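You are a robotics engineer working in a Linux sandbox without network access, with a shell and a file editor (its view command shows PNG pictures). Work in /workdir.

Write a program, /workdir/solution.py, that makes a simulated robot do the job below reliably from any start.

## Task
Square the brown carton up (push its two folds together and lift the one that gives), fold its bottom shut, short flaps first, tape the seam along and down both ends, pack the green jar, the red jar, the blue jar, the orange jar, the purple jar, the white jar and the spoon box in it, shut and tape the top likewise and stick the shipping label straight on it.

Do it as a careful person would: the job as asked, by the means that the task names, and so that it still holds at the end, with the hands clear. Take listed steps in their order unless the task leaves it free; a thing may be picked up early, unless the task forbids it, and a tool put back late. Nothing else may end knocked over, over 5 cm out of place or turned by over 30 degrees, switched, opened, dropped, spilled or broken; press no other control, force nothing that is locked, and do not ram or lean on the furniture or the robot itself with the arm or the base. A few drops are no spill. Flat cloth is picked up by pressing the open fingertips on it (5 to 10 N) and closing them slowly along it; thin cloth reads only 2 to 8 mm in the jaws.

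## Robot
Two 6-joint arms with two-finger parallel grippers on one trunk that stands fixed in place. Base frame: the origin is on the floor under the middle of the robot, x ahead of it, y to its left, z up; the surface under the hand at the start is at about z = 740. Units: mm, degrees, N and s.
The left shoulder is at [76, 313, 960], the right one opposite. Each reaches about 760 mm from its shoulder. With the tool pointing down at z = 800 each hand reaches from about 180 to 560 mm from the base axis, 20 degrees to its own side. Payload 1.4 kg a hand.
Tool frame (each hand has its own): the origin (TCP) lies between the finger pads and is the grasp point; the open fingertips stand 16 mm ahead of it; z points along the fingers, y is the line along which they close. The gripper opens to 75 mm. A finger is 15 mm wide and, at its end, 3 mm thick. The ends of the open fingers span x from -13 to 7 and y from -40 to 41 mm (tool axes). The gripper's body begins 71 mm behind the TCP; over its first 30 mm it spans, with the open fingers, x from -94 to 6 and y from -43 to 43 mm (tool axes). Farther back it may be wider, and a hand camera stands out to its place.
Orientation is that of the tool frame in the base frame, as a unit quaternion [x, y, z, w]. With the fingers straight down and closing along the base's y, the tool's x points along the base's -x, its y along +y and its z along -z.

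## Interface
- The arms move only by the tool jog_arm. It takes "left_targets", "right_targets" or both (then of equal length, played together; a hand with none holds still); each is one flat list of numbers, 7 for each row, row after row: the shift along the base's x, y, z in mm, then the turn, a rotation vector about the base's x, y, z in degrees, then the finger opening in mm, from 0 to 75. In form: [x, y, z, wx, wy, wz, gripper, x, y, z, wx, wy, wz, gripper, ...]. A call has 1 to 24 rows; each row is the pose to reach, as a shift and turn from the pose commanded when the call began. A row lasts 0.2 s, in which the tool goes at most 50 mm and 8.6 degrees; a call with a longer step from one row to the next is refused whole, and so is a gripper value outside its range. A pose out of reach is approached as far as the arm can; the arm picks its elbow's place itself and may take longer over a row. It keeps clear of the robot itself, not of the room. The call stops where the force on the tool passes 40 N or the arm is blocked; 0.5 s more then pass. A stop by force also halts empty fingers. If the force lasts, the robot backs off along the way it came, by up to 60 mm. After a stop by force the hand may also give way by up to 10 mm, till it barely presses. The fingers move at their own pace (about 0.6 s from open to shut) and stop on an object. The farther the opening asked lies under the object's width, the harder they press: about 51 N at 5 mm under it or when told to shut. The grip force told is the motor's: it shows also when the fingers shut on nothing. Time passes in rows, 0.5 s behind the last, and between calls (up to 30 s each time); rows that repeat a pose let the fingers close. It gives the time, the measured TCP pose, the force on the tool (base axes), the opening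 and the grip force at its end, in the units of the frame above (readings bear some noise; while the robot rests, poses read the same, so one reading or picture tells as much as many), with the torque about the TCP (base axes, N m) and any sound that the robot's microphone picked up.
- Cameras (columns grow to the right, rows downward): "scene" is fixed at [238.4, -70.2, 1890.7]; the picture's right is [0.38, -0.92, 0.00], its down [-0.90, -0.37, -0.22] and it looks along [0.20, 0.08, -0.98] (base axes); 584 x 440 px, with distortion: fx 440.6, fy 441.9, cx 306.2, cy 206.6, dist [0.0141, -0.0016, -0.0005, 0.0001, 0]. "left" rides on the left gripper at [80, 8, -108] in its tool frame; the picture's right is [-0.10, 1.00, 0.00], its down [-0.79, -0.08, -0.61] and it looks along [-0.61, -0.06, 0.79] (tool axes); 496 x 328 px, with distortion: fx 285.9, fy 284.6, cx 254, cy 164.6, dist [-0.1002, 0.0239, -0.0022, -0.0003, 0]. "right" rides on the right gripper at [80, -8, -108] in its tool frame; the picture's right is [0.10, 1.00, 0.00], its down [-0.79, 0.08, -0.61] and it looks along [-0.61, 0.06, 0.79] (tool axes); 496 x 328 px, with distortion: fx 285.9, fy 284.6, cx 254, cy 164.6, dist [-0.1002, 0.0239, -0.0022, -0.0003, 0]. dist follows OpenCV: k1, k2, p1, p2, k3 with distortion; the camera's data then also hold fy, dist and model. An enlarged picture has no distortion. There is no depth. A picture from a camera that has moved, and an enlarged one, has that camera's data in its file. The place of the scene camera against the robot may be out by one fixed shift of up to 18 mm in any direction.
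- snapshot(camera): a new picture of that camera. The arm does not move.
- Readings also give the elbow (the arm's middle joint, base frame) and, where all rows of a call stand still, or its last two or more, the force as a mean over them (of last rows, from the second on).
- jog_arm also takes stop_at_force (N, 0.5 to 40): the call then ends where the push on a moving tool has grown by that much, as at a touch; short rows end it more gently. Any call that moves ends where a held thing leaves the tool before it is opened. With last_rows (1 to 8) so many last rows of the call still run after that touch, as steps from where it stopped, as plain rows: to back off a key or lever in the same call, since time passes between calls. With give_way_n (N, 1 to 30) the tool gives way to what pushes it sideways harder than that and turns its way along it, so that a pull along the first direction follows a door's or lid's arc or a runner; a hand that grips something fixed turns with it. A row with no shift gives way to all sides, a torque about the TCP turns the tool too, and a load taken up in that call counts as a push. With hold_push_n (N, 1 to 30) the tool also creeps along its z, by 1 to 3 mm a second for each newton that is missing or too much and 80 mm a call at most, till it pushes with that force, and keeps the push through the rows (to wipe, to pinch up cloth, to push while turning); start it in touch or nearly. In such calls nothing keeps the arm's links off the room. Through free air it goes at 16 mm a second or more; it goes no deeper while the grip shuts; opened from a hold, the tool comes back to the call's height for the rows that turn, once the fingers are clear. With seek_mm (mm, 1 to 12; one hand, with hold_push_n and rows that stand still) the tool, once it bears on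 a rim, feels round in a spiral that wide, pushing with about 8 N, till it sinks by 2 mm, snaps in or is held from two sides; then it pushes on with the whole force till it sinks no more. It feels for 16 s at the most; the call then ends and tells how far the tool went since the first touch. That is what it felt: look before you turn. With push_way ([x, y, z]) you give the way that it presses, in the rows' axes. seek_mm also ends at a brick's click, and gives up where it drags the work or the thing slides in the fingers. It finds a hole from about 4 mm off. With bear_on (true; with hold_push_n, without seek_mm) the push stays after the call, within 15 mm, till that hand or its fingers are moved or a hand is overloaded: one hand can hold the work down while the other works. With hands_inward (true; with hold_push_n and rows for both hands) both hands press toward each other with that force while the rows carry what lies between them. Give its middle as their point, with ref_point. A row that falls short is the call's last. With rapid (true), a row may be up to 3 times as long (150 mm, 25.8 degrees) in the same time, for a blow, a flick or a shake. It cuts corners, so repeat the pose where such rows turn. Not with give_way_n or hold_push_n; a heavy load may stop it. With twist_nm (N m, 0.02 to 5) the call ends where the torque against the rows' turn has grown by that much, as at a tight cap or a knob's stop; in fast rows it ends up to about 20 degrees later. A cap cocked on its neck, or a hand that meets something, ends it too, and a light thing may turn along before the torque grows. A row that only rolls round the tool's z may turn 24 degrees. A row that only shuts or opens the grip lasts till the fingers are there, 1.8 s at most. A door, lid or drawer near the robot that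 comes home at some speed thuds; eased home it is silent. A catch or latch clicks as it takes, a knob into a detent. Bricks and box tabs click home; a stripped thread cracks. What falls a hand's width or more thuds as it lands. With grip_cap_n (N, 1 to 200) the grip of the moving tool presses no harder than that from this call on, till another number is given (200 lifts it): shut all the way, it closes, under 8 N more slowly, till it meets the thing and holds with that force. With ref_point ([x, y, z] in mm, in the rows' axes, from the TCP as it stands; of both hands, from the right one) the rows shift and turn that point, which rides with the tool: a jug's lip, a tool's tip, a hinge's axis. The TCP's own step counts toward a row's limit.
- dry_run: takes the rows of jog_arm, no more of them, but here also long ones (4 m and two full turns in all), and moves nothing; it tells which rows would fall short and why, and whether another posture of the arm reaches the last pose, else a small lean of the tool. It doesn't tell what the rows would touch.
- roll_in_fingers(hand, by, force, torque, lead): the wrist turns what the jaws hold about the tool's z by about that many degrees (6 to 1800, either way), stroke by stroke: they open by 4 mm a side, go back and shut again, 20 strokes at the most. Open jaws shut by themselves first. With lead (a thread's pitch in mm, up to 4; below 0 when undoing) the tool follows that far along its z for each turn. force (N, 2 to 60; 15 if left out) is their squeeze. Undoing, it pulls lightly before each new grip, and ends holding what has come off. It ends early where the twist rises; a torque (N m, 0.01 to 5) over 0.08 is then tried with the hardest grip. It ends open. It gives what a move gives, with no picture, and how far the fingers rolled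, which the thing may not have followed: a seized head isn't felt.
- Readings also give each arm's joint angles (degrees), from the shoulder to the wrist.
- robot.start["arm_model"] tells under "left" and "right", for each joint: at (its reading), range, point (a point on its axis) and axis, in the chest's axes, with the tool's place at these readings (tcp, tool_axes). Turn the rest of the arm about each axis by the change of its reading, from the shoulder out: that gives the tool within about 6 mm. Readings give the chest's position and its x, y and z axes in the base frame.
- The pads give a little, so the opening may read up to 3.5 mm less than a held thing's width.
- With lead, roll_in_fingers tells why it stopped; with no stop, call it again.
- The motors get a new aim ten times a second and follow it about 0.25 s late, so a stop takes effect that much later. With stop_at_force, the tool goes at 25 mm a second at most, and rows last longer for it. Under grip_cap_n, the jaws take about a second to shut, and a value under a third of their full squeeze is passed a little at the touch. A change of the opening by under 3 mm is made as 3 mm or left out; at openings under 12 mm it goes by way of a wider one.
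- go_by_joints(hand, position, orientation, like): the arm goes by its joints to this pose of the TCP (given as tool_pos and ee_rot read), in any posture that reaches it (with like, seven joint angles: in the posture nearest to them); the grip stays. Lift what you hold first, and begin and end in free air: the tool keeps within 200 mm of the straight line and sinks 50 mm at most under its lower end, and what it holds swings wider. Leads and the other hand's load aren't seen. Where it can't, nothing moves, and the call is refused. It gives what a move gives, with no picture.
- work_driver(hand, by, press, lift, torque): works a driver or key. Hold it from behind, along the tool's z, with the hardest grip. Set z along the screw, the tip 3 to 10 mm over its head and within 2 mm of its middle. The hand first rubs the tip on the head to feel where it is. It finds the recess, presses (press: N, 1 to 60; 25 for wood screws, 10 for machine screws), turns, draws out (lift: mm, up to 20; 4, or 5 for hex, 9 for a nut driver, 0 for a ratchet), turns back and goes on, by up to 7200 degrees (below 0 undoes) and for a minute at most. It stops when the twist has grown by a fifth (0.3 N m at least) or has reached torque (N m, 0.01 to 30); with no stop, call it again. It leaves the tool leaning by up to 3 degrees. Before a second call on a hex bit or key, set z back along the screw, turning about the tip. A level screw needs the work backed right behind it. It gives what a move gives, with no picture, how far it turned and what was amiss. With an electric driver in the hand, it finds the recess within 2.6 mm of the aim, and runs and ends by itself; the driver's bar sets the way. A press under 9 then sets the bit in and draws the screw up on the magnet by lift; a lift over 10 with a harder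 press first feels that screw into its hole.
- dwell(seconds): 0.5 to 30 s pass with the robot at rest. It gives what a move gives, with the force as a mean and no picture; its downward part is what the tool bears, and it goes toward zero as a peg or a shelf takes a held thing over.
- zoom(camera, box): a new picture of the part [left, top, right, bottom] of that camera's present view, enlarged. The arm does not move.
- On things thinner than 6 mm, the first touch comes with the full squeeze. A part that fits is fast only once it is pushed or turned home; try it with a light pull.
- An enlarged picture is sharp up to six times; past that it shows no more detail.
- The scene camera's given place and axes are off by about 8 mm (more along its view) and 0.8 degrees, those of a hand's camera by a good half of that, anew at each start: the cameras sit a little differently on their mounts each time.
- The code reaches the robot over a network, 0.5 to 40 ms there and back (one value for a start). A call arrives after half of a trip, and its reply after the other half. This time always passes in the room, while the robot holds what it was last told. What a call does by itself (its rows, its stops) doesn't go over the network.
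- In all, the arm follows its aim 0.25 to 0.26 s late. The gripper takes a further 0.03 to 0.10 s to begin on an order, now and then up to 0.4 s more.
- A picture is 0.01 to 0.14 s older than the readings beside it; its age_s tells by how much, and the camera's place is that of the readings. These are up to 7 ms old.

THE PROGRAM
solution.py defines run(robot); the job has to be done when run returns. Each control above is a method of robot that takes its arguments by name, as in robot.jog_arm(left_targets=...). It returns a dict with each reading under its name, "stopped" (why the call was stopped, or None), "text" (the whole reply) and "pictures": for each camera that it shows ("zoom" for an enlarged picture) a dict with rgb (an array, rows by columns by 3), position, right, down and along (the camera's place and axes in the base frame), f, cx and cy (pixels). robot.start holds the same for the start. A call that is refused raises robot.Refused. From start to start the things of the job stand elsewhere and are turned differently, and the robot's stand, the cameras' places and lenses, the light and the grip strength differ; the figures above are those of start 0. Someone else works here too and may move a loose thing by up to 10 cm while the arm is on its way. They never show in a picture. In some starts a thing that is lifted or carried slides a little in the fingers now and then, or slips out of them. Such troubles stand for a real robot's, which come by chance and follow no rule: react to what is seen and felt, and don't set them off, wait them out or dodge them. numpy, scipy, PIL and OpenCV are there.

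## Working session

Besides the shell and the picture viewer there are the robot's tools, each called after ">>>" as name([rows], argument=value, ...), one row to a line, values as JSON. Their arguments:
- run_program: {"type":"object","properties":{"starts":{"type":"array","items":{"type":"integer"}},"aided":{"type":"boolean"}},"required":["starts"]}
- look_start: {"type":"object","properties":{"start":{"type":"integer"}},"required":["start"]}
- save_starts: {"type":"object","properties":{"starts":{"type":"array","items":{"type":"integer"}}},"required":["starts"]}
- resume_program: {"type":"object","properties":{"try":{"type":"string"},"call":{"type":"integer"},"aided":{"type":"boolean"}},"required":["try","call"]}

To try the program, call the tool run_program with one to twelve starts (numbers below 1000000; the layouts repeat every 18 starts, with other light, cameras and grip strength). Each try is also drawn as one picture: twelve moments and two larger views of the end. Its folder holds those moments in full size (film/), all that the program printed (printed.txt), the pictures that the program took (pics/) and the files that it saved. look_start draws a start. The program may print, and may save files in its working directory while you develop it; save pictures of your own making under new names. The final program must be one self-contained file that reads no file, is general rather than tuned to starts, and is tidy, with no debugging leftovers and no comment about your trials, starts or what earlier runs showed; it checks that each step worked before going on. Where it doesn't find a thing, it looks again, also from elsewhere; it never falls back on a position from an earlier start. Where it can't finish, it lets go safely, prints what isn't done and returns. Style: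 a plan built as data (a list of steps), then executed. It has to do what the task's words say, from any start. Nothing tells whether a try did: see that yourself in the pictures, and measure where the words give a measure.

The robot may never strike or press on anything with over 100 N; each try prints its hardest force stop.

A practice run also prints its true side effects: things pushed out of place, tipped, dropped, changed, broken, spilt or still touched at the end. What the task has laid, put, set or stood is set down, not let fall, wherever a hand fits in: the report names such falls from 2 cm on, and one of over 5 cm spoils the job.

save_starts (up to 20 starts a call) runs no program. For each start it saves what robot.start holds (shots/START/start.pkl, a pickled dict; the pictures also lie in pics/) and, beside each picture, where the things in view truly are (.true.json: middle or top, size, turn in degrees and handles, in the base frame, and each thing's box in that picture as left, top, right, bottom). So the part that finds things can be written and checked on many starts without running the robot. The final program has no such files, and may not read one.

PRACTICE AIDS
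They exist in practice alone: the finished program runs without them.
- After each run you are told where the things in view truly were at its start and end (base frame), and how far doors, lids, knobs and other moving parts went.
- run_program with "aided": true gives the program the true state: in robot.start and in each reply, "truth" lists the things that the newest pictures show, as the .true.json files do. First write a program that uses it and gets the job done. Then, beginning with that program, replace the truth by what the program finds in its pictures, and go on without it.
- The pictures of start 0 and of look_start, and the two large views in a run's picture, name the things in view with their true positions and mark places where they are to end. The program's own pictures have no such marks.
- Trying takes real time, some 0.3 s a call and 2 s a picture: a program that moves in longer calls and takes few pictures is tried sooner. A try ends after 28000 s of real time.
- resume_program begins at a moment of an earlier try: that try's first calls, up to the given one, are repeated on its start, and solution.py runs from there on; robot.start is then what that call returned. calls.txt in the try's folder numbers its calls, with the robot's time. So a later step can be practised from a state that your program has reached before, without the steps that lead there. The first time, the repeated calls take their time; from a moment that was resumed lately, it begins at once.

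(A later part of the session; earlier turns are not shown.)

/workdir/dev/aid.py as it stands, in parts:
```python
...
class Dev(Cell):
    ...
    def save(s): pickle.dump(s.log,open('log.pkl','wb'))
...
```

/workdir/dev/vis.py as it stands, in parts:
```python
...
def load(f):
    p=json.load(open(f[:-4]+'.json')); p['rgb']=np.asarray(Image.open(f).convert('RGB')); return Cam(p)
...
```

```bash
cd /workdir; cat src/n_tape.py src/o_pack.py src/p_label.py dev/aid.py
```

```text
# ---------------------------------------------------------------------------------------------
# The tape gun. Its frame lies in the middle of the handle, x toward the roller, and z is up
# while it lies on the table.
# ---------------------------------------------------------------------------------------------

GUN_LEVEL, HANDLE_WIDTH = 29, 22
ROLLER, ROLLER_RADIUS = vec(235, -32, 0), 12.5
GUN_BALLS = np.array([(x, 0, 0, 17) for x in (-42, -15, 15, 45)]
                     + [(128.7 + 34 * cos(a), 28.3 + 34 * sin(a), z, 21) for a in range(0, 360, 45) for z in (-9, 9)]
                     + [(x, y, z, 10) for x, y in ((80, -15), (150, -22), (195, -25), (222, -15), (235, -32))
                        for z in (-19, 17)])
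TAPE_DOWN = 52


def gun_solids(gun):
    return [block(gun, (-58, -11, -GUN_LEVEL), (75, 11, 18)), drum(gun @ shift(128.7, 28.3, -GUN_LEVEL), 54, 60),
            block(gun, (150, -45, -GUN_LEVEL), (248, 10, 26))]


def gun_grasp(turned, lean, reach=30):
    """The tool's pose on the handle; `turned` puts the hand's camera on the roller's side."""
    return shift(reach, 0, -19) @ rot(Y, -np.asarray(lean)) @ rot(Z, 180 * turned) @ DOWN @ shift(0, 0, -TIP)


def gun_load(grasp):
    return Load(4.6, at(inv(grasp), (120, 12, 0)), carried(inv(grasp), GUN_BALLS))


def tape_way(seam):
    """Gun poses for a strip up one end, along the seam and down the other end, and the way it presses.

    `seam` lies on the middle of the shut flaps, x in the direction of travel.
    """
    end, r = LONG / 2 + CARD, ROLLER_RADIUS
    stations = [(-end - 25, -TAPE_DOWN, 180, 92), (-end, -TAPE_DOWN, 180, 92), (-end, -7, 180, 90),
                (-end, -7, 150, 88), (7 - end, 0, 120, 85), (7 - end, 0, 90, 82), (-40, 0, 90, 72),
                (30, 0, 90, 60), (end - 7, 0, 90, 46), (end - 7, 0, 60, 44), (end, -7, 30, 42),
                (end, -7, 0, 40), (end, -TAPE_DOWN, 0, 40), (end + 8, -TAPE_DOWN, 0, 66),
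                (end + 35, -TAPE_DOWN + 10, 0, 66)]
    s, up, facing, raised = np.array(stations, float).T
    normal = vec(cos(facing), 0, sin(facing))
    guns = shift(vec(s, 0, up) + r * normal) @ rot(Y, 180 - raised) @ rot(X, -90) @ shift(-ROLLER)
    return seam @ guns, -along(seam, normal)


def gun_lifts(grasps):
    """Ways down onto the handle for these tool poses."""
    return shift(0, 0, vec(70, 35, 0)) @ grasps


def plan_gun_turn(cell, gun, lean):
    """Where to lay the gun so that the hand can take it the other way round."""
    c = choices(turn=range(30, 100, 10), x=range(-90, 91, 30), y=range(-120, 61, 30))
    spots = gun @ shift(c.x, c.y, 0) @ rot(Z, c.turn)
    room = gap(carried(spots[:, 0], GUN_BALLS), cell.solids('table', 'gun'))
    backward = np.maximum(0, 70 - at(inv(gun) @ spots[:, 0], (128.7, 28.3, 0))[:, 0])
    cost = 2 - np.clip(room / 20, 0, 2) + backward / 20 + (np.hypot(c.x, c.y) / 800 + c.turn / 400).ravel()
    ways = np.concatenate([gun_lifts(spots @ gun_grasp(turned, turned * lean)) for turned in (0, 1)], 1)
    return spots[cell.choose('right', ways, 50, np.where(room > 8, cost, np.inf), without=['gun']).number, 0]


def take_gun(cell, gun, grasp):
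    arm = cell.arms['right']
    above, _, down = gun_lifts(gun @ grasp)
    cell.travel('right', above, 50)
    cell.move(speed=15, hold=1, right=Aim(down))
    expect(abs(cell.grip('right', 0) - HANDLE_WIDTH) < 5, 'the hand missed the tape gun')
    del cell.things['gun']
    arm.load = gun_load(grasp)
    cell.move(speed=12, right=[Aim(down), Aim(above)])


def lay_gun(cell, gun, grasp):
    arm = cell.arms['right']
    above, _, down = gun_lifts(gun @ grasp)
    cell.travel('right', above)
    cell.move(speed=10, right=[Aim(shift(0, 0, 8) @ down), Aim(down)])
    arm.load = NO_LOAD
    cell.move(hold=1, right=Aim(down))
    cell.grip('right', 50)
    cell.move(speed=20, right=Aim(above))
    cell.things['gun'] = gun_solids(gun)


def press_options(cell, seam, spots, opening, others):
    """Ways for the left fingertips to come down on the flaps, clear of the balls `others`."""
    c = choices(spot=range(len(spots)), spin=range(0, 360, 180 if opening else 45), lean=range(-60, 61, 15),
                tilt=(0,) if opening else range(-60, 61, 20))
    x, y = np.array(spots, float)[c.spot.astype(int)].transpose(2, 0, 1)
    poses = (seam @ shift(x, y, vec(75, 40, 20, 0)) @ rot(X, c.tilt) @ rot(Y, c.lean) @ rot(Z, c.spin)
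             @ DOWN @ shift(-1, 0, -TIP))
    nearest = spatial.cKDTree(others[..., :3].reshape(-1, 3))
    balls = arm_balls('left', poses[:, ::3], opening)
    apart, which = nearest.query(balls[..., :3], 4)
    apart = (apart - others[..., 3].ravel()[which] - balls[..., 3:]).min((1, 2, 3))
    cost = np.hypot(c.lean, c.tilt).ravel() / 200 + np.where(apart > 10, np.maximum(0, 1 - apart / 40), np.inf)
    return cell.options('left', poses, opening, cost, without=['carton'],
                        touched=[block(seam, (-113, -78, -90), (113, 78, 0))])
# ---------------------------------------------------------------------------------------------
# Packing. An item's frame lies in the middle of its foot.
# ---------------------------------------------------------------------------------------------

SPOON_BOX = 'spoon box'
ITEMS = ('green jar', 'red jar', 'blue jar', 'orange jar', 'purple jar', 'white jar', SPOON_BOX)
JAR_RADIUS, JAR_HEIGHT, SPOON_SIZE = 24, 56, vec(115, 34, 32)
FLOOR = -SHORT_WALL / 2
# Where each item is lowered into the box and where it is slid to, x toward the left hand.
PATTERN = (((60, 10), (85, 27)), ((45, -20), (85, -27)), ((10, 15), (37.5, 27)), ((-3, -20), (37.5, -27)),
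           ((-36, 15), (-10.5, 27)), ((-50, -20), (-10.5, -27)), ((-80, 0), (-67, 0)))


def item_solids(name, pose):
    if name == SPOON_BOX:
        return [block(pose, SPOON_SIZE * vec(-0.5, -0.5, 0), SPOON_SIZE * vec(0.5, 0.5, 1))]
    return [drum(pose, JAR_RADIUS, JAR_HEIGHT)]


def item_balls(name):
    if name == SPOON_BOX:
        return vec(np.linspace(-42, 42, 5), 0, 17, 17)
    return vec(0, 0, vec(24, 36), 24)


def item_width(name):
    return SPOON_SIZE[1] if name == SPOON_BOX else 2 * JAR_RADIUS


Hold = namedtuple('Hold', 'lean offset depth')


def item_grasp(name, hold, tilt=0):
    """The tool's pose on an item: leaning, off its middle, the pads this deep under its top."""
    height = SPOON_SIZE[2] if name == SPOON_BOX else JAR_HEIGHT
    return (shift(-hold.offset, 0, height - hold.depth) @ rot(X, tilt) @ rot(Y, -hold.lean) @ DOWN
            @ shift(0, 0, 8 - TIP))


def packing_holds(name):
    if name == SPOON_BOX:
        return [Hold(lean, offset, 6) for lean in (-8, 0, 10, 20) for offset in (20, 32, 44)]
    return [Hold(lean, 0, 10) for lean in (-16, -8, 0, 8, 16, 24)]


def moving_holds(name):
    if name == SPOON_BOX:
        return [Hold(lean, offset, 13) for lean in (0, 15, -15, 30, 45) for offset in (0, -35, 35)]
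    return [Hold(lean, 0, 18 - lean / 6) for lean in (0, 15, -15, 30, 42, 52, 58, 63)]


def item_spins(name):
    return range(0, 360, 180 if name == SPOON_BOX else 15)


def table_options(cell, hand, name, pose, hold, taking=True):
    """Ways down to an item's place on the table, and back up. The jaws straighten a skew spoon box."""
    slack = (0, -12, 12, -25, 25) if name == SPOON_BOX and taking else (0,)
    c = choices(spin=item_spins(name), opening=(75, item_width(name) + 14), slant=(0, 0.6), skew=slack,
                tilt=slack if hold.depth > 10 else (0,))
    away = unit((place(pose) - place(cell.box)) * (X + Y))
    lifts = shift(vec(85, 45, 15, 0)[:, None] * (Z + c.slant[..., None] * away))
    offset = shift(-hold.offset, 0, 0)
    poses = lifts @ pose @ rot(Z, c.spin) @ offset @ rot(Z, c.skew) @ inv(offset) @ item_grasp(name, hold, c.tilt)
    own = gap(carried(lifts[:, :2] @ pose, item_balls(name)), cell.solids('table', name)).min(-1)
    cost = (75 - c.opening) / 60 * (1 + np.abs(c.skew)) + (np.abs(c.skew) + np.abs(c.tilt)) / 40 + c.slant / 4
    return cell.options(hand, poses, c.opening, np.where(own > 0, cost.ravel(), np.inf), without=[name])


def pack_options(cell, hand, name, hold):
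    """Ways to lower an item into the box and slide it to its place, nudging its neighbours along."""
    c = choices(spin=item_spins(name), tilt=(0, -8, 8) if name == SPOON_BOX else (0,), back=(0, -8, 12))
    floor = cell.box @ rot(Z, 90 * sides_by_hand(cell.box, SHORT_FLAPS)['left']) @ shift(0, 0, FLOOR)
    start, end = PATTERN[ITEMS.index(name)]
    entry = -60 * SIDE[hand]
    stops = np.array([(entry, 0, 175), (start[0], start[1] / 2, 100), (*start, 42), (*end, 5),
                      (*end, 3 * (name == SPOON_BOX)), (*end, 30), (end[0], 0, 90), (entry, 0, 150)])
    stops = stops - c.back[..., None] * np.isin(range(8), (1, 2))[:, None] * X
    grasp = item_grasp(name, hold, c.tilt)
    poses = floor @ shift(stops) @ rot(Z, 90 + c.spin) @ grasp
    packed = ITEMS[:ITEMS.index(name)]
    inside = [solid for other in packed for solid in cell.things[other]]
    around = cell.solids('table', name, *packed)
    fingers, own = carried(poses, finger_balls(item_width(name))), carried(poses @ inv(grasp), item_balls(name))
    free = np.min([gap(carried(poses, HAND_BODY), around + inside).min(-1), gap(fingers, around).min(-1) + 5,
                   gap(fingers[:, 2], inside) + 3, gap(own[:, 2], around + inside)], 0)
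    nudge = np.maximum(0, -gap(fingers[:, 4], inside))
    merits = merit(joint_room(cell.arms[hand].joints_for(poses)).min(-1), 2 * free) - nudge / 20
    merits = merits - np.ravel(np.abs(c.tilt) + np.abs(c.back)) / 100
    return [Option(merits[n], n, poses[n], 0) for n in np.argsort(-merits)[:1] if np.isfinite(merits[n])]


def take_item(cell, hand, name, hold, option):
    arm = cell.arms[hand]
    cell.travel(hand, option.way[0], option.opening[0])
    cell.move(speed=15, hold=1, **{hand: map(Aim, option.way[1:])})
    width = cell.grip(hand, 0); cell.st('gripped', [hand])
    expect(abs(width - item_width(name)) < 6, f'the hand missed the {name}')
    del cell.things[name]
    arm.load = Load(1.2, 0 * Z, carried(inv(item_grasp(name, hold)), item_balls(name)))
    cell.move(speed=15, **{hand: map(Aim, option.way[-2::-1])})


def leave_item(cell, hand, name, hold, way_in, opening, way_out):
    arm = cell.arms[hand]
    cell.travel(hand, way_in[0])
    cell.move(speed=18, hold=1, **{hand: map(Aim, way_in[1:-2])}); cell.st('down', [hand])
    cell.move(speed=8, hold=1, **{hand: map(Aim, way_in[-2:])}); cell.st('slid', [hand])
    arm.load = NO_LOAD
    cell.grip(hand, opening)
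    cell.move(speed=15, **{hand: map(Aim, way_out)})
    cell.set_item(name, way_in[-1] @ inv(item_grasp(name, hold)))


def move_item(cell, name, suits):
    """Sets an item down on a bare place of the table whose pose `suits` gives a good merit."""
    takes = [(options[0].merit - abs(hold.lean) / 150, hand, hold, options[0])
             for hand in HANDS for hold in moving_holds(name)
             if (options := table_options(cell, hand, name, cell.items[name], hold))]
    takes = sorted(takes, key=lambda take: -take[0])[:3]
    c = choices(x=range(200, 600, 30), y=range(-260, 480, 30), yaw=range(0, 180, 45 if name == SPOON_BOX else 180))
    spots = on_table(c.x, c.y, c.yaw)[:, 0]
    room = gap(carried(spots, item_balls(name)), cell.solids('table', name))
    costs = np.abs(norm(place(spots) - BASE['left']) - 440) / 100 + norm(place(spots) - place(cell.items[name])) / 300
    costs = np.where((room > 20) & cell.bare(place(spots)), costs - np.minimum(room, 70) / 30, np.inf)
    plans = []
    for spot in spots[np.argsort(costs)[:np.isfinite(costs).sum()]]:
        worth = suits(spot)
        plans += [(worth + score + puts[0].merit, (hand, hold, take, puts[0])) for score, hand, hold, take in takes
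                  if np.isfinite(worth) and (puts := table_options(cell, hand, name, spot, hold, taking=False))]
        if len(plans) > 10:
            break
    hand, hold, take, put = best(plans)
    print('move', name, hand, hold, take.merit.round(2), put.merit.round(2), I(place(put.way[-1])))
    take_item(cell, hand, name, hold, take)
    leave_item(cell, hand, name, hold, put.way, put.opening[0], put.way[-2::-1])
    cell.go_home(hand)


def pack(cell, name):
    puts = [(hand, hold, options[0]) for hand in HANDS for hold in packing_holds(name)
            if (options := pack_options(cell, hand, name, hold))]
    puts = sorted(puts, key=lambda put: -put[2].merit)[:6]

    def plan_from(pose):
        return max([(put.merit + takes[0].merit, (hand, hold, takes[0], put)) for hand, hold, put in puts
                    if (takes := table_options(cell, hand, name, pose, hold))],
                   key=lambda plan: plan[0], default=(-np.inf, None))

    print(name, [(hand[0], *hold[:2], round(float(put.merit), 1)) for hand, hold, put in puts], plan_from(cell.items[name])[0])
    if puts and plan_from(cell.items[name])[0] < puts[0][2].merit + 1:
        move_item(cell, name, lambda pose: plan_from(pose)[0])
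        find_items(cell)
    hand, hold, take, put = best([plan_from(cell.items[name])])
    print(hand, hold, take.merit.round(2), put.merit.round(2))
    take_item(cell, hand, name, hold, take)
    leave_item(cell, hand, name, hold, put.way[:5], item_width(name) + 5, put.way[5:])
    cell.go_home(hand)
# ---------------------------------------------------------------------------------------------
# The label. Its frame lies in its middle, x along it from the free end toward the feeder.
# ---------------------------------------------------------------------------------------------

LABEL_LONG, LABEL_WIDE, LABEL_LEVEL = 114, 76, 75


def feeder_solids(label):
    return [block(label, (-33, -60, -LABEL_LEVEL), (85, 60, -1))]


def label_pinches():
    """Tool poses that pinch the label's free end, in a frame on the line where that end bends."""
    c = choices(y=(-20, 0, 20), swing=range(-60, 61, 15), dip=(10, 20, 30, 40), roll=(-90, 90))
    return c, rot(Y, c.dip) @ shift(-16, c.y, 0) @ rot(Z, c.swing) @ rot(Y, -90) @ rot(Z, c.roll) @ DOWN @ shift(0, 0, -TIP)
# ---- development aids (never in the final program)
import pickle, time
np.set_printoptions(precision=1, suppress=True, linewidth=170)
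CALS={6:{'right':[.48,.1,-.27,1.55,2.06,.45,-4.39,1.97,-.01,.41,-.09,-.02,9.05,1.85,1.63],'left':[.46,.09,-.71,1.65,.39,-3.35,-1.82,1.39,4.37,.1,-.48,.06,9.32,.52,-.32]},
 5:{'right':[-.49,-.29,-.56,-2.99,-2.15,-1.87,3.92,.8,1.47,-.17,.15,-.07,-12.02,-3.02,1.92],'left':[-.04,-.45,.41,.22,.48,-.58,-4.94,1.58,-1.25,.38,-.11,-.02,4.32,-2.34,1.18]}}
def I(v): return '['+' '.join(f'{x:.0f}' for x in np.ravel(v))+']'
class Dev(Cell):
    def __init__(s,robot,cal=None):
        Cell.__init__(s,robot); s.log=[]; s.n=0; s.truth={}; s.x={}; s.see(robot.start)
        if 'scene' in robot.start.get('pictures',{}): s.scene={k:v for k,v in robot.start['pictures']['scene'].items() if k!='rgb'}
        if cal:
            for h,a in s.arms.items():
                c=np.array(CALS[cal][h]); a.joint_error,a.camera_error,a.base_error=c[:6],c[6:12],c[12:]; a.accept()
    def see(s,r):
        s.t=r.get('t',getattr(s,'t',0)); s.fresh={t['name'] for t in r.get('truth',[])}
        for t in r.get('truth',[]): s.truth[t['name']]=t
    def call(s,control,**kw):
        r=Cell.call(s,control,**kw); s.n+=1; s.see(r)
        extra=[l for l in r['text'].split('\n') if l and not any(l.startswith(k) for k in('stops so','t:','left_','right_','chest','left joints','right joints'))]
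        if extra and control=='jog_arm' and not('stop_at_force' in kw and len(extra)==1): print(f'[{s.n}]',[e[:150] for e in extra])
        s.log.append(dict({k:v for k,v in r.items() if k not in('pictures','text','arm_model')},n=s.n,control=control,cams={c:{k:v for k,v in p.items() if k!='rgb'} for c,p in r.get('pictures',{}).items()},
            arms={h:dict(pose=a.pose,reading=a.reading,cam=a.camera_error) for h,a in s.arms.items()}))
        return r
    def mark(s,name):
        """state for resume_program"""
        st={k:v for k,v in s.__dict__.items() if k not in('robot','log')}
        open(f'state_{name}.pkl','wb').write(pickle.dumps(plain(st))); print(f'[mark {name}: call {s.n} t={s.t:.0f}]')
    def save(s): pickle.dump(s.log,open('log.pkl','wb'))
    def snap(s,c): return s.call('snapshot',camera=c)['pictures'][c]
    def zoom_at(s,p,size):
        c=s.scene; d=np.asarray(p,float)-c['position']; z=d@c['along']; u=c['cx']+c['f']*(d@c['right'])/z; v=c['cy']+c['f']*(d@c['down'])/z
        w=min(size*c['f']/z/2,219); u=np.clip(u,w*1.32,584-w*1.32); v=np.clip(v,w,440-w)
        return s.call('zoom',camera='scene',box=[int(b) for b in(max(0,u-w*1.32),v-w,min(584,u+w*1.32),v+w)])
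    def st(s,tag='',hs=HANDS):
        o=f'[{s.n}] {tag}'
        for h in hs:
            a=s.arms[h]; p=at(a.pose,a.contact); o+=f' |{h[0].upper()} p{I(p)} e{I(p-at(a.aim,a.contact))} F{a.push()} w{a.width:.0f}'
        print(o)
    def ang(s,tag=''):
        print('   ',tag,' '.join(f"{''.join(w[0] for w in n.split()[2:])}={t['now']:.0f}{'' if n in s.fresh else '?'}" for n,t in sorted(s.truth.items(),key=lambda x:x[0][::-1]) if 'now' in t and 'carton' in n and n not in('brown carton back wall',) and abs(t['now'])>1.5),
              *[f"{I(t['centre'])} y{t['yaw']:.0f} t{t['tilt']}" for n,t in s.truth.items() if n=='brown carton'])
def plain(o):
    if isinstance(o,tuple) and hasattr(o,'_fields'): return {'@t':type(o).__name__,'v':[plain(x) for x in o]}
    if isinstance(o,dict): return {k:plain(v) for k,v in o.items()}
    if isinstance(o,(list,tuple)): return type(o)(plain(x) for x in o)
    if type(o).__name__ in globals() and hasattr(o,'__dict__'): return {'@o':type(o).__name__,'v':plain(o.__dict__)}
    return o
def unplain(o):
    if isinstance(o,dict):
        if '@t' in o: return globals()[o['@t']](*[unplain(x) for x in o['v']])
        if '@o' in o: x=object.__new__(globals()[o['@o']]); x.__dict__.update(unplain(o['v'])); return x
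        return {k:unplain(v) for k,v in o.items()}
    if isinstance(o,(list,tuple)): return type(o)(unplain(x) for x in o)
    return o
def resume(robot,run,name):
    import glob
    d=object.__new__(Dev); d.__dict__.update(unplain(pickle.load(open(glob.glob(f'/workdir/runs/{run}*/state_{name}.pkl')[0],'rb')))); d.robot=robot; d.log=[]
    return d
def truth_things(d):
    for n,t in d.truth.items():
        T=on_table(*t['centre'][:2],t.get('yaw',0)) if 'centre' in t else None
        if n.endswith('jar'): d.things[n]=[drum(T,24,56)]
        if n=='spoon box': d.things[n]=[block(T,(-58,-17,0),(58,17,32))]
def true_box(d,bottom_up):
    """pose of the upright carton (z up) from the truth"""
    t=d.truth['brown carton']
    c=np.array(t['centre'],float); near=d.guess
    yaw=heading(near)+wrap(t['yaw']-heading(near),180); y=along(rot(Z,yaw),Y); s=np.sign((place(near)-c)@y)
    T=shift(c+s*76.75*y)@rot(Z,yaw); T[2,3]=TABLE+(HALF_FLAT if bottom_up else 49); return T
def true_gun(d):
    g=d.truth['red tape gun']; return on_table(*g['handles'][0][:2],g['yaw'])@shift(0,0,GUN_LEVEL)
def gun_now(d,tag=''):
    g=d.truth['red tape gun']; a=d.arms['right']; G=a.pose@inv(d.grasp)
    print(tag,'gun',I(g['centre']),I(g['handles'][0]),g['yaw'],g['tilt'],'' if 'red tape gun' in d.fresh else 'STALE','model',I(at(G,(92.7,17.8,0))),I(place(G)))
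def tape_rep(d,seam,tag,pic=230):
    R=d.arms['right']; r=d.call('dwell',seconds=.6); p=at(inv(seam)@R.pose,R.contact); Gn=inv(seam)@R.pose@inv(d.grasp)
    print(tag,'roller',I(p),'e',I(atan2(-Gn[2,0],-Gn[0,0])),'axis',I(100*Gn[:3,2]),'F',along(inv(seam),R.push()),'felt',along(inv(seam),-np.array(r['right_mean force'])-4.6*Z),'w',r['right_width'],end='')
    if pic: d.zoom_at(at(R.pose,R.contact),pic)
    d.ang()
def cam_mount(h):
    s=-SIDE[h]; T=shift(80,8*s,-108); r=unit(vec(-.1*s,1,0)); a=unit(vec(-.61,-.06*s,.79)); T[:3,:3]=np.c_[r,np.cross(a,r),a]; return T
def peek(d,h,p,dirn,dist):
    c=choices(roll=range(0,360,20),a=(-20,0,20),b=(-15,0,15)); z=unit(dirn); x=unit(np.cross(z,Z)); T=shift(p); T[:3,:3]=np.c_[x,np.cross(z,x),z]
    P=T@rot(Y,c.a)@rot(X,c.b)@shift(0,0,-dist)@rot(Z,c.roll)@rot(X,-14)@inv(cam_mount(h))
    d.travel(h,d.choose(h,P,75,np.hypot(c.a,c.b)/100).way[0],75); d.call('dwell',seconds=.5); return d.snap(h)
def find_box(d):
    if 'FAKE' in globals(): return
    d.snap('scene'); t=d.truth['brown carton']; c=np.array(t['centre'],float); near=d.box
    if 'brown carton' not in d.fresh: print('box STALE'); return
    R=rot(Z,wrap(t['yaw']-heading(near),180))@near; y=along(R,Y); s=np.sign((place(near)-c)@y)
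    R[:2,3]=(c+s*76.75*y)[:2]; print('   box off',I(place(R)-place(near)),round(wrap(heading(R)-heading(near)),1),t['tilt']); d.set_box(R)
def find_items(d,show=False):
    d.snap('scene'); d.items=getattr(d,'items',{})
    for n in ITEMS:
        t=d.truth[n]
        if n in d.items and (n not in d.fresh or 'FAKE' in globals()): continue
        d.items[n]=shift(*t['centre'][:2],t['foot_top_z'][0])@rot(Z,t['yaw']); d.things[n]=item_solids(n,d.items[n])
        p=at(inv(d.box),t['centre'])
        if show and abs(p[0])<110 and abs(p[1])<75: print('  ',n,I(p),t['tilt'],t['foot_top_z'],end='')
    if show: print()
```

>>> resume_program(try="047_start6", call=378, aided=true)

```text
start 6: the program ran to its end; ended at 808 s after 48 calls; force stops 0; side effects: none; picture: runs/052_start6/film.png
truly, at the start (base frame, mm): brown carton middle [373.0, 5.0, 742.0], turned -90.0 degrees; green jar middle [244.0, 161.0, 768.0], turned 162.0 degrees; brown carton inside top [333.0, 5.0, 818.0], turned -90.0 degrees; red jar middle [242.0, 236.0, 768.0], turned 97.0 degrees; blue jar middle [449.0, 180.0, 768.0], turned 134.0 degrees; orange jar middle [317.0, 239.0, 768.0], turned -89.0 degrees; purple jar middle [575.0, 93.0, 768.0], turned -171.0 degrees; white jar middle [446.0, 279.0, 768.0], turned -28.0 degrees; spoon box middle [600.0, 204.0, 756.0], turned 100.0 degrees; shipping label middle [483.0, -465.0, 815.0], turned -90.0 degrees; brown carton front bottom flap middle [289.0, 5.0, 742.0], turned to 0.0 degrees (shut 90.0, open 0.0); brown carton left bottom flap middle [293.0, 40.0, 748.0], turned to 0.0 degrees (shut 90.0, open 0.0); brown carton back bottom flap middle [289.0, -145.0, 751.0], turned to 0.0 degrees (shut 90.0,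 open 0.0); brown carton left wall middle [373.0, 40.0, 748.0], turned to 2.0 degrees (shut 90.0, open 0.0); brown carton back wall middle [373.0, -145.0, 751.0], turned to 178.0 degrees (shut 90.0, open 0.0); brown carton right bottom flap middle [293.0, -180.0, 744.0], turned to -0.0 degrees (shut 90.0, open 0.0)
truly, at the end (base frame, mm): brown carton middle [528.0, 39.0, 787.0], turned -55.0 degrees; green jar middle [389.0, 46.0, 775.0], turned -169.0 degrees; red jar middle [440.0, 77.0, 775.0], turned -9.0 degrees; blue jar middle [417.0, 2.0, 775.0], turned 35.0 degrees; orange jar middle [467.0, 38.0, 775.0], turned 171.0 degrees; purple jar middle [446.0, -34.0, 771.0], turned -170.0 degrees; white jar middle [496.0, -1.0, 773.0], turned -52.0 degrees; spoon box middle [508.0, -64.0, 763.0], turned 34.0 degrees; shipping label middle [483.0, -465.0, 815.0], turned -90.0 degrees; red tape gun middle [375.0, -319.0, 769.0], turned 42.0 degrees; red baby shorts middle [434.0, 470.0, 768.0], its own corners (two of the hem, then the upper outer ends) [[416.0, 415.0, 745.0], [380.0, 486.0, 745.0], [438.0, 509.0, 745.0], [470.0, 514.0, 746.0]], the middle of its top edge [425.0, 547.0, 773.0], 33% lying open; laundry basket middle [438.0, 475.0, 772.0], turned -90.0 degrees; label feeder middle [509.0, -465.0, 777.0], turned -90.0 degrees; brown carton back top flap middle [406.0, -47.0, 871.0], turned to 5.7 degrees (shut 90.0, open 0.0); brown carton left top flap middle [421.0, 59.0, 847.0], turned to 62.7 degrees (shut 90.0, open 0.0); brown carton left wall middle [401.0, 86.0, 787.0], turned to 89.9 degrees (shut 90.0, open 0.0)
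truly, parts that move: brown carton front bottom flap turns from 90 (shut) to 0 (open) degrees: 0 at the start, 0 to 90 on the way, 90 at the end; brown carton left bottom flap turns from 90 (shut) to 0 (open) degrees: 0 at the start, 0 to 89.8 on the way, 89.7 at the end; brown carton back bottom flap turns from 90 (shut) to 0 (open) degrees: 0 at the start, 0 to 90 on the way, 90 at the end; brown carton left wall turns from 90 (shut) to 0 (open) degrees: 2 at the start, 2 to 89.9 on the way, 89.9 at the end; brown carton back wall turns from 90 (shut) to 0 (open) degrees: 178 at the start, 90.1 to 178 on the way, 90.1 at the end; brown carton right bottom flap turns from 90 (shut) to 0 (open) degrees: -0 at the start, -0 to 89.8 on the way, 89.7 at the end; brown carton right top flap turns from 90 (shut) to 0 (open) degrees: -49.8 at the start, -49.8 to 100.7 on the way, 62.8 at the end; brown carton left top flap turns from 90 (shut) to 0 (open) degrees: -50.7 at the start, -50.7 to 94.8 on the way, 62.7 at the end
e[-4 4 1] F[-1.8  5.1  2. ] w0
     lw=90 rw=90 bbf=90? lbf=90 rbf=90 fbf=90? ltf=6 rtf=5 [477 -4 787] y-71 t90
[391] carried |L p[369 76 825] e[2 -3 14] F[  5.2 -22.6 -10.9] w0 |R p[442 -134 825] e[-4 4 13] F[-3.6 12.7 -8. ] w0
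     lw=90 rw=90 bbf=90? lbf=90 rbf=90 fbf=90? ltf=6 rtf=5 [477 -4 787] y-71 t90
   box off [-1 1 0] -1.0 90
     lw=90? rw=90? bbf=90? lbf=90? rbf=90? fbf=90? ltf=6 rtf=5 [477 -4 787] y-71 t90
[mark moved: call 396 t=732]
right 1 [(np.float64(1.93), array([ 0.2, -0.7, -0.7]), array([-0.7, -0.6,  0.4])), (np.float64(0.76), array([-0.1,  0.5, -0.9]), array([-0.2,  0.8,  0.5])), (np.float64(1.96), array([ 0.6, -0.3, -0.8]), array([-0. ,  0.9, -0.4]))]
[399]  |L p[352 23 835] e[-2 1 -1] F[-0.2 -0.8 -4.2] w0 |R p[458 -72 829] e[0 -3 -3] F[ 0.1  0.5 -3.1] w0
     lw=90 rw=90 bbf=90? lbf=90? rbf=90 fbf=90? ltf=88 rtf=93 [477 -4 787] y-71 t90
[401]  |L p[352 26 831] e[-2 4 -5] F[-0.4 -1.4 -3.1] w0 |R p[424 33 827] e[2 -3 -5] F[ 0.2  1.2 -2.8] w0
     lw=90 rw=90? bbf=90? lbf=90 rbf=90? fbf=90 ltf=94 rtf=93? [477 -4 787] y-71 t90
[405]  |L p[312 -64 897] e[1 -2 0] F[-0.5  1.   1. ] w0 |R p[424 33 827] e[2 -2 -5] F[ 0.1  1.1 -2.8] w0
     lw=90 rw=90? bbf=90? lbf=90 rbf=90? fbf=90 ltf=95 rtf=101 [477 -4 787] y-71 t90
[407]  |L p[351 -43 869] e[-22 -2 -13] F[ 9.4  1.3 -7.6] w0 |R p[428 35 828] e[6 -1 -4] F[-1.  -1.  -2.2] w0
     lw=90 rw=90? bbf=90? lbf=90 rbf=90? fbf=90 btf=23 ltf=94 rtf=101? [484 -2 787] y-72 t90
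     lw=90? rw=90? bbf=90 lbf=90? rbf=90? fbf=90? btf=11 ltf=74 rtf=78 [501 7 787] y-71 t90
[412]  |L p[371 -31 831] e[-21 4 -11] F[ 10.2  -1.8 -14.4] w0 |R p[350 -350 1028] e[3 1 -1] F[-0.6  0.1  1.5] w0
     lw=90 rw=90? bbf=90 lbf=90? rbf=90? fbf=90? btf=6 ltf=62 rtf=68 [518 23 787] y-64 t90
77.43903589248657
   box off [55 22 0] 10.0 90
     lw=90 rw=90? bbf=90? lbf=90? rbf=90? fbf=90? btf=6 ltf=62 rtf=68? [527 30 787] y-61 t90
[mark tucked: call 417 t=783]
[420] anchor |L p[557 44 893] e[8 3 -0] F[-1.9 -0.8 -0.2] w0 |R p[417 -39 823] e[-29 -23 -16] F[ 2.2  1.2 -9.3] w0
     lw=90? rw=90? bbf=90 lbf=90? rbf=90 fbf=90? btf=6 ltf=62 rtf=68 ftf=5 [553 50 787] y-58 t90
[422] pushed |L p[556 21 873] e[80 20 30] F[ -4.7 -18.6 -22. ] w0 |R p[409 -45 823] e[-37 -28 -16] F[  3.4   2.9 -12.8] w0
     lw=90? rw=90? bbf=90 lbf=90 rbf=90? fbf=90? btf=6 ltf=62 rtf=64 ftf=6 [553 39 787] y-60 t90
   box off [5 2 0] 6.0 90
     lw=90 rw=90? bbf=90? lbf=90? rbf=90? fbf=90? btf=6 ltf=63 rtf=63? [528 39 787] y-55 t90
[mark shut: call 426 t=808]
```

```bash
cd /workdir; head -30 runs/052_start6/printed.txt; ls runs/052_start6/pics runs/052_start6/film
```

```text
[381] pushed |L p[359 73 868] e[0 1 -2] F[-0.8 -1.   0.1] w0 |R p[346 -94 868] e[1 -1 -2] F[ 0.2  3.2 -1.9] w0
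     lw=90 rw=90 bbf=90? lbf=90? rbf=90? fbf=90? ltf=38 rtf=38 [428 -18 787] y-95 t90
   box off [0 0 0] 0.0 90
     lw=90 rw=90 bbf=90? lbf=90? rbf=90? fbf=90? ltf=6 rtf=6 [428 -18 787] y-95 t90
[(np.float64(2.23), array([-0.1, -0.8, -0.5]), array([ 0.3, -0.8, -0.5])), (np.float64(2.2), array([ 0.2,  0.7, -0.7]), array([-0.1,  0.7, -0.7]))]
[387] carried |L p[365 98 827] e[1 -1 -2] F[-0.  -4.9  2.6] w0 |R p[366 -128 831] e[-3 4 1] F[-0.6  2.2  4.9] w0
     lw=90 rw=90 bbf=90? lbf=90 rbf=90 fbf=90? ltf=6 rtf=5 [441 -15 787] y-90 t90
[389] carried |L p[369 79 828] e[3 0 -2] F[ 1.  -4.   2.4] w0 |R p[442 -134 831] e[-4 4 1] F[-1.8  5.1  2. ] w0
     lw=90 rw=90 bbf=90? lbf=90 rbf=90 fbf=90? ltf=6 rtf=5 [477 -4 787] y-71 t90
[391] carried |L p[369 76 825] e[2 -3 14] F[  5.2 -22.6 -10.9] w0 |R p[442 -134 825] e[-4 4 13] F[-3.6 12.7 -8. ] w0
     lw=90 rw=90 bbf=90? lbf=90 rbf=90 fbf=90? ltf=6 rtf=5 [477 -4 787] y-71 t90
   box off [-1 1 0] -1.0 90
     lw=90? rw=90? bbf=90? lbf=90? rbf=90? fbf=90? ltf=6 rtf=5 [477 -4 787] y-71 t90
[mark moved: call 396 t=732]
right 1 [(np.float64(1.93), array([ 0.2, -0.7, -0.7]), array([-0.7, -0.6,  0.4])), (np.float64(0.76), array([-0.1,  0.5, -0.9]), array([-0.2,  0.8,  0.5])), (np.float64(1.96), array([ 0.6, -0.3, -0.8]), array([-0. ,  0.9, -0.4]))]
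[399]  |L p[352 23 835] e[-2 1 -1] F[-0.2 -0.8 -4.2] w0 |R p[458 -72 829] e[0 -3 -3] F[ 0.1  0.5 -3.1] w0
     lw=90 rw=90 bbf=90? lbf=90? rbf=90 fbf=90? ltf=88 rtf=93 [477 -4 787] y-71 t90
[401]  |L p[352 26 831] e[-2 4 -5] F[-0.4 -1.4 -3.1] w0 |R p[424 33 827] e[2 -3 -5] F[ 0.2  1.2 -2.8] w0
     lw=90 rw=90? bbf=90? lbf=90 rbf=90? fbf=90 ltf=94 rtf=93? [477 -4 787] y-71 t90
[405]  |L p[312 -64 897] e[1 -2 0] F[-0.5  1.   1. ] w0 |R p[424 33 827] e[2 -2 -5] F[ 0.1  1.1 -2.8] w0
     lw=90 rw=90? bbf=90? lbf=90 rbf=90? fbf=90 ltf=95 rtf=101 [477 -4 787] y-71 t90
[407]  |L p[351 -43 869] e[-22 -2 -13] F[ 9.4  1.3 -7.6] w0 |R p[428 35 828] e[6 -1 -4] F[-1.  -1.  -2.2] w0
     lw=90 rw=90? bbf=90? lbf=90 rbf=90? fbf=90 btf=23 ltf=94 rtf=101? [484 -2 787] y-72 t90
     lw=90? rw=90? bbf=90 lbf=90? rbf=90? fbf=90? btf=11 ltf=74 rtf=78 [501 7 787] y-71 t90
[412]  |L p[371 -31 831] e[-21 4 -11] F[ 10.2  -1.8 -14.4] w0 |R p[350 -350 1028] e[3 1 -1] F[-0.6  0.1  1.5] w0
     lw=90 rw=90? bbf=90 lbf=90? rbf=90? fbf=90? btf=6 ltf=62 rtf=68 [518 23 787] y-64 t90
77.43903589248657
   box off [55 22 0] 10.0 90
     lw=90 rw=90? bbf=90? lbf=90? rbf=90? fbf=90? btf=6 ltf=62 rtf=68? [527 30 787] y-61 t90
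[mark tucked: call 417 t=783]
runs/052_start6/film:
00_691s.png
01_711s.png
02_723s.png
03_725s.png
04_732s.png
05_749s.png
06_763s.png
07_768s.png
08_776s.png
09_783s.png
10_808s.png
11_808s.png

runs/052_start6/pics:
448_scene.json
448_scene.png
453_scene.json
453_scene.png
455_scene.json
455_scene.png
457_scene.json
457_scene.png
461_scene.json
461_scene.png
465_scene.json
465_scene.png
467_scene.json
467_scene.png
471_scene.json
471_scene.png
473_scene.json
473_scene.png
475_scene.json
475_scene.png
478_scene.json
478_scene.png
482_scene.json
482_scene.png
486_scene.json
486_scene.png
491_scene.json
491_scene.png
```

View /workdir/runs/052_start6/film.png

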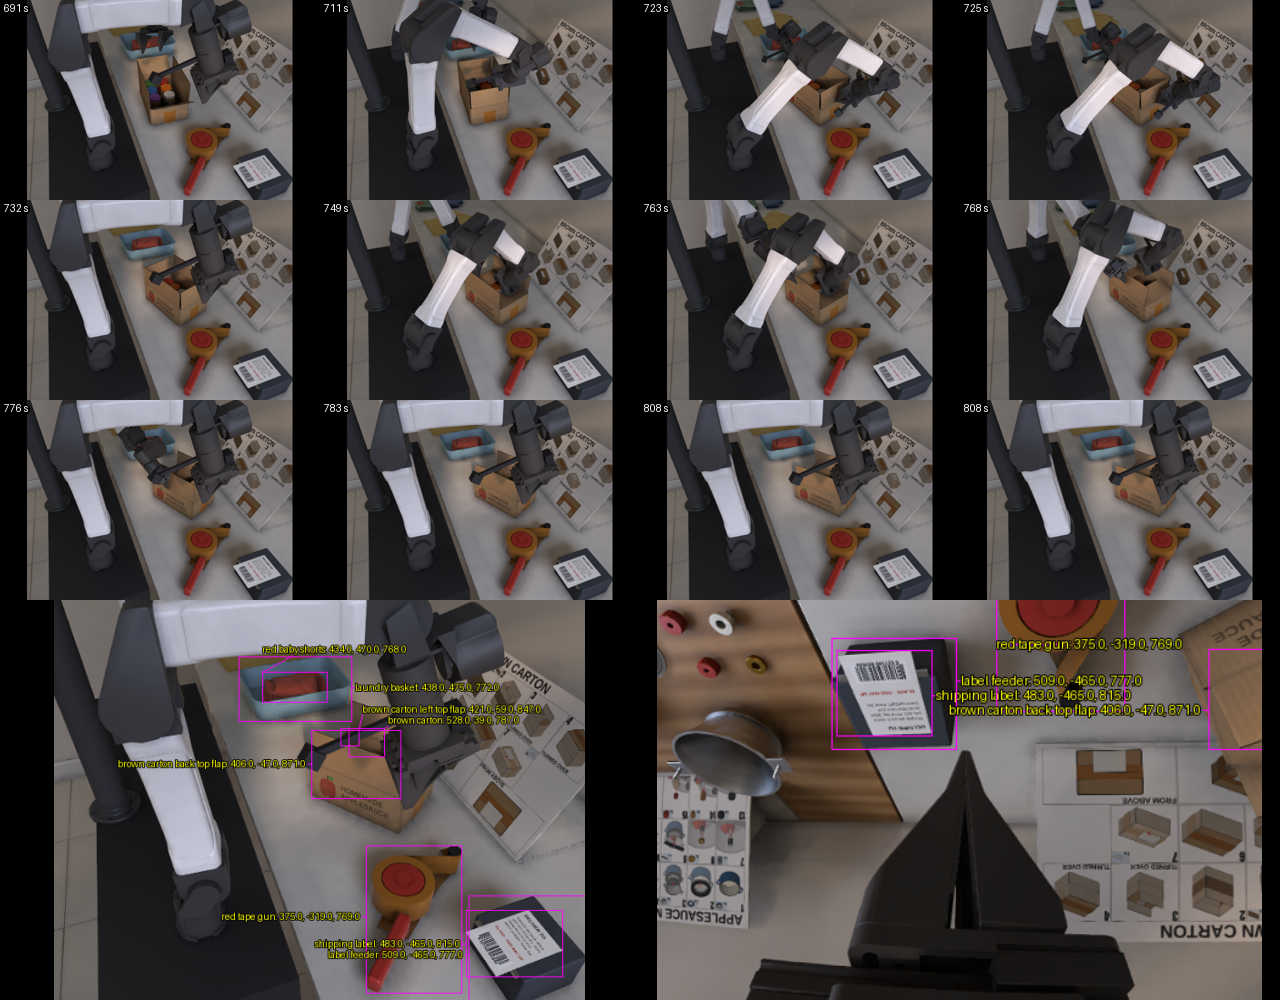

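```bash
cd /workdir; python3 - <<'E'
from PIL import Image
fs=['465','467','471','473','475','478']
ims=[Image.open(f'runs/052_start6/pics/{f}_scene.png').crop((170,90,430,300)).resize((650,525),Image.LANCZOS) for f in fs]
m=Image.new('RGB',(1950,1050))
for i,im in enumerate(ims): m.paste(im,((i%3)*650,(i//3)*525))
m.save('pics/m.png')
import pickle
L=pickle.load(open('runs/052_start6/log.pkl','rb'))
for r in L:
    if r['n'] in (406,408,409):
        for t in r.get('truth',[]):
            if 'flap' in t['name'] and 'top' in t['name']: print(r['n'],t['name'],t['centre'],t['now'],t.get('size'))
E
```

```text
406 brown carton back top flap [331.0, -55.0, 871.0] -1.4 None
406 brown carton left top flap [381.0, 41.0, 826.0] 94.8 None
406 brown carton front top flap [478.0, -4.0, 871.0] -1.4 None
406 brown carton right top flap [428.0, -100.0, 822.0] 100.7 None
408 brown carton back top flap [352.0, -47.0, 868.0] 23.1 None
408 brown carton left top flap [388.0, 43.0, 827.0] 93.6 None
408 brown carton front top flap [485.0, -2.0, 871.0] -1.4 None
409 brown carton back top flap [363.0, -42.0, 871.0] 11.1 None
409 brown carton front top flap [502.0, 7.0, 871.0] -1.4 None
409 brown carton left top flap [404.0, 52.0, 839.0] 74.2 None
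409 brown carton right top flap [453.0, -89.0, 837.0] 77.5 None
```

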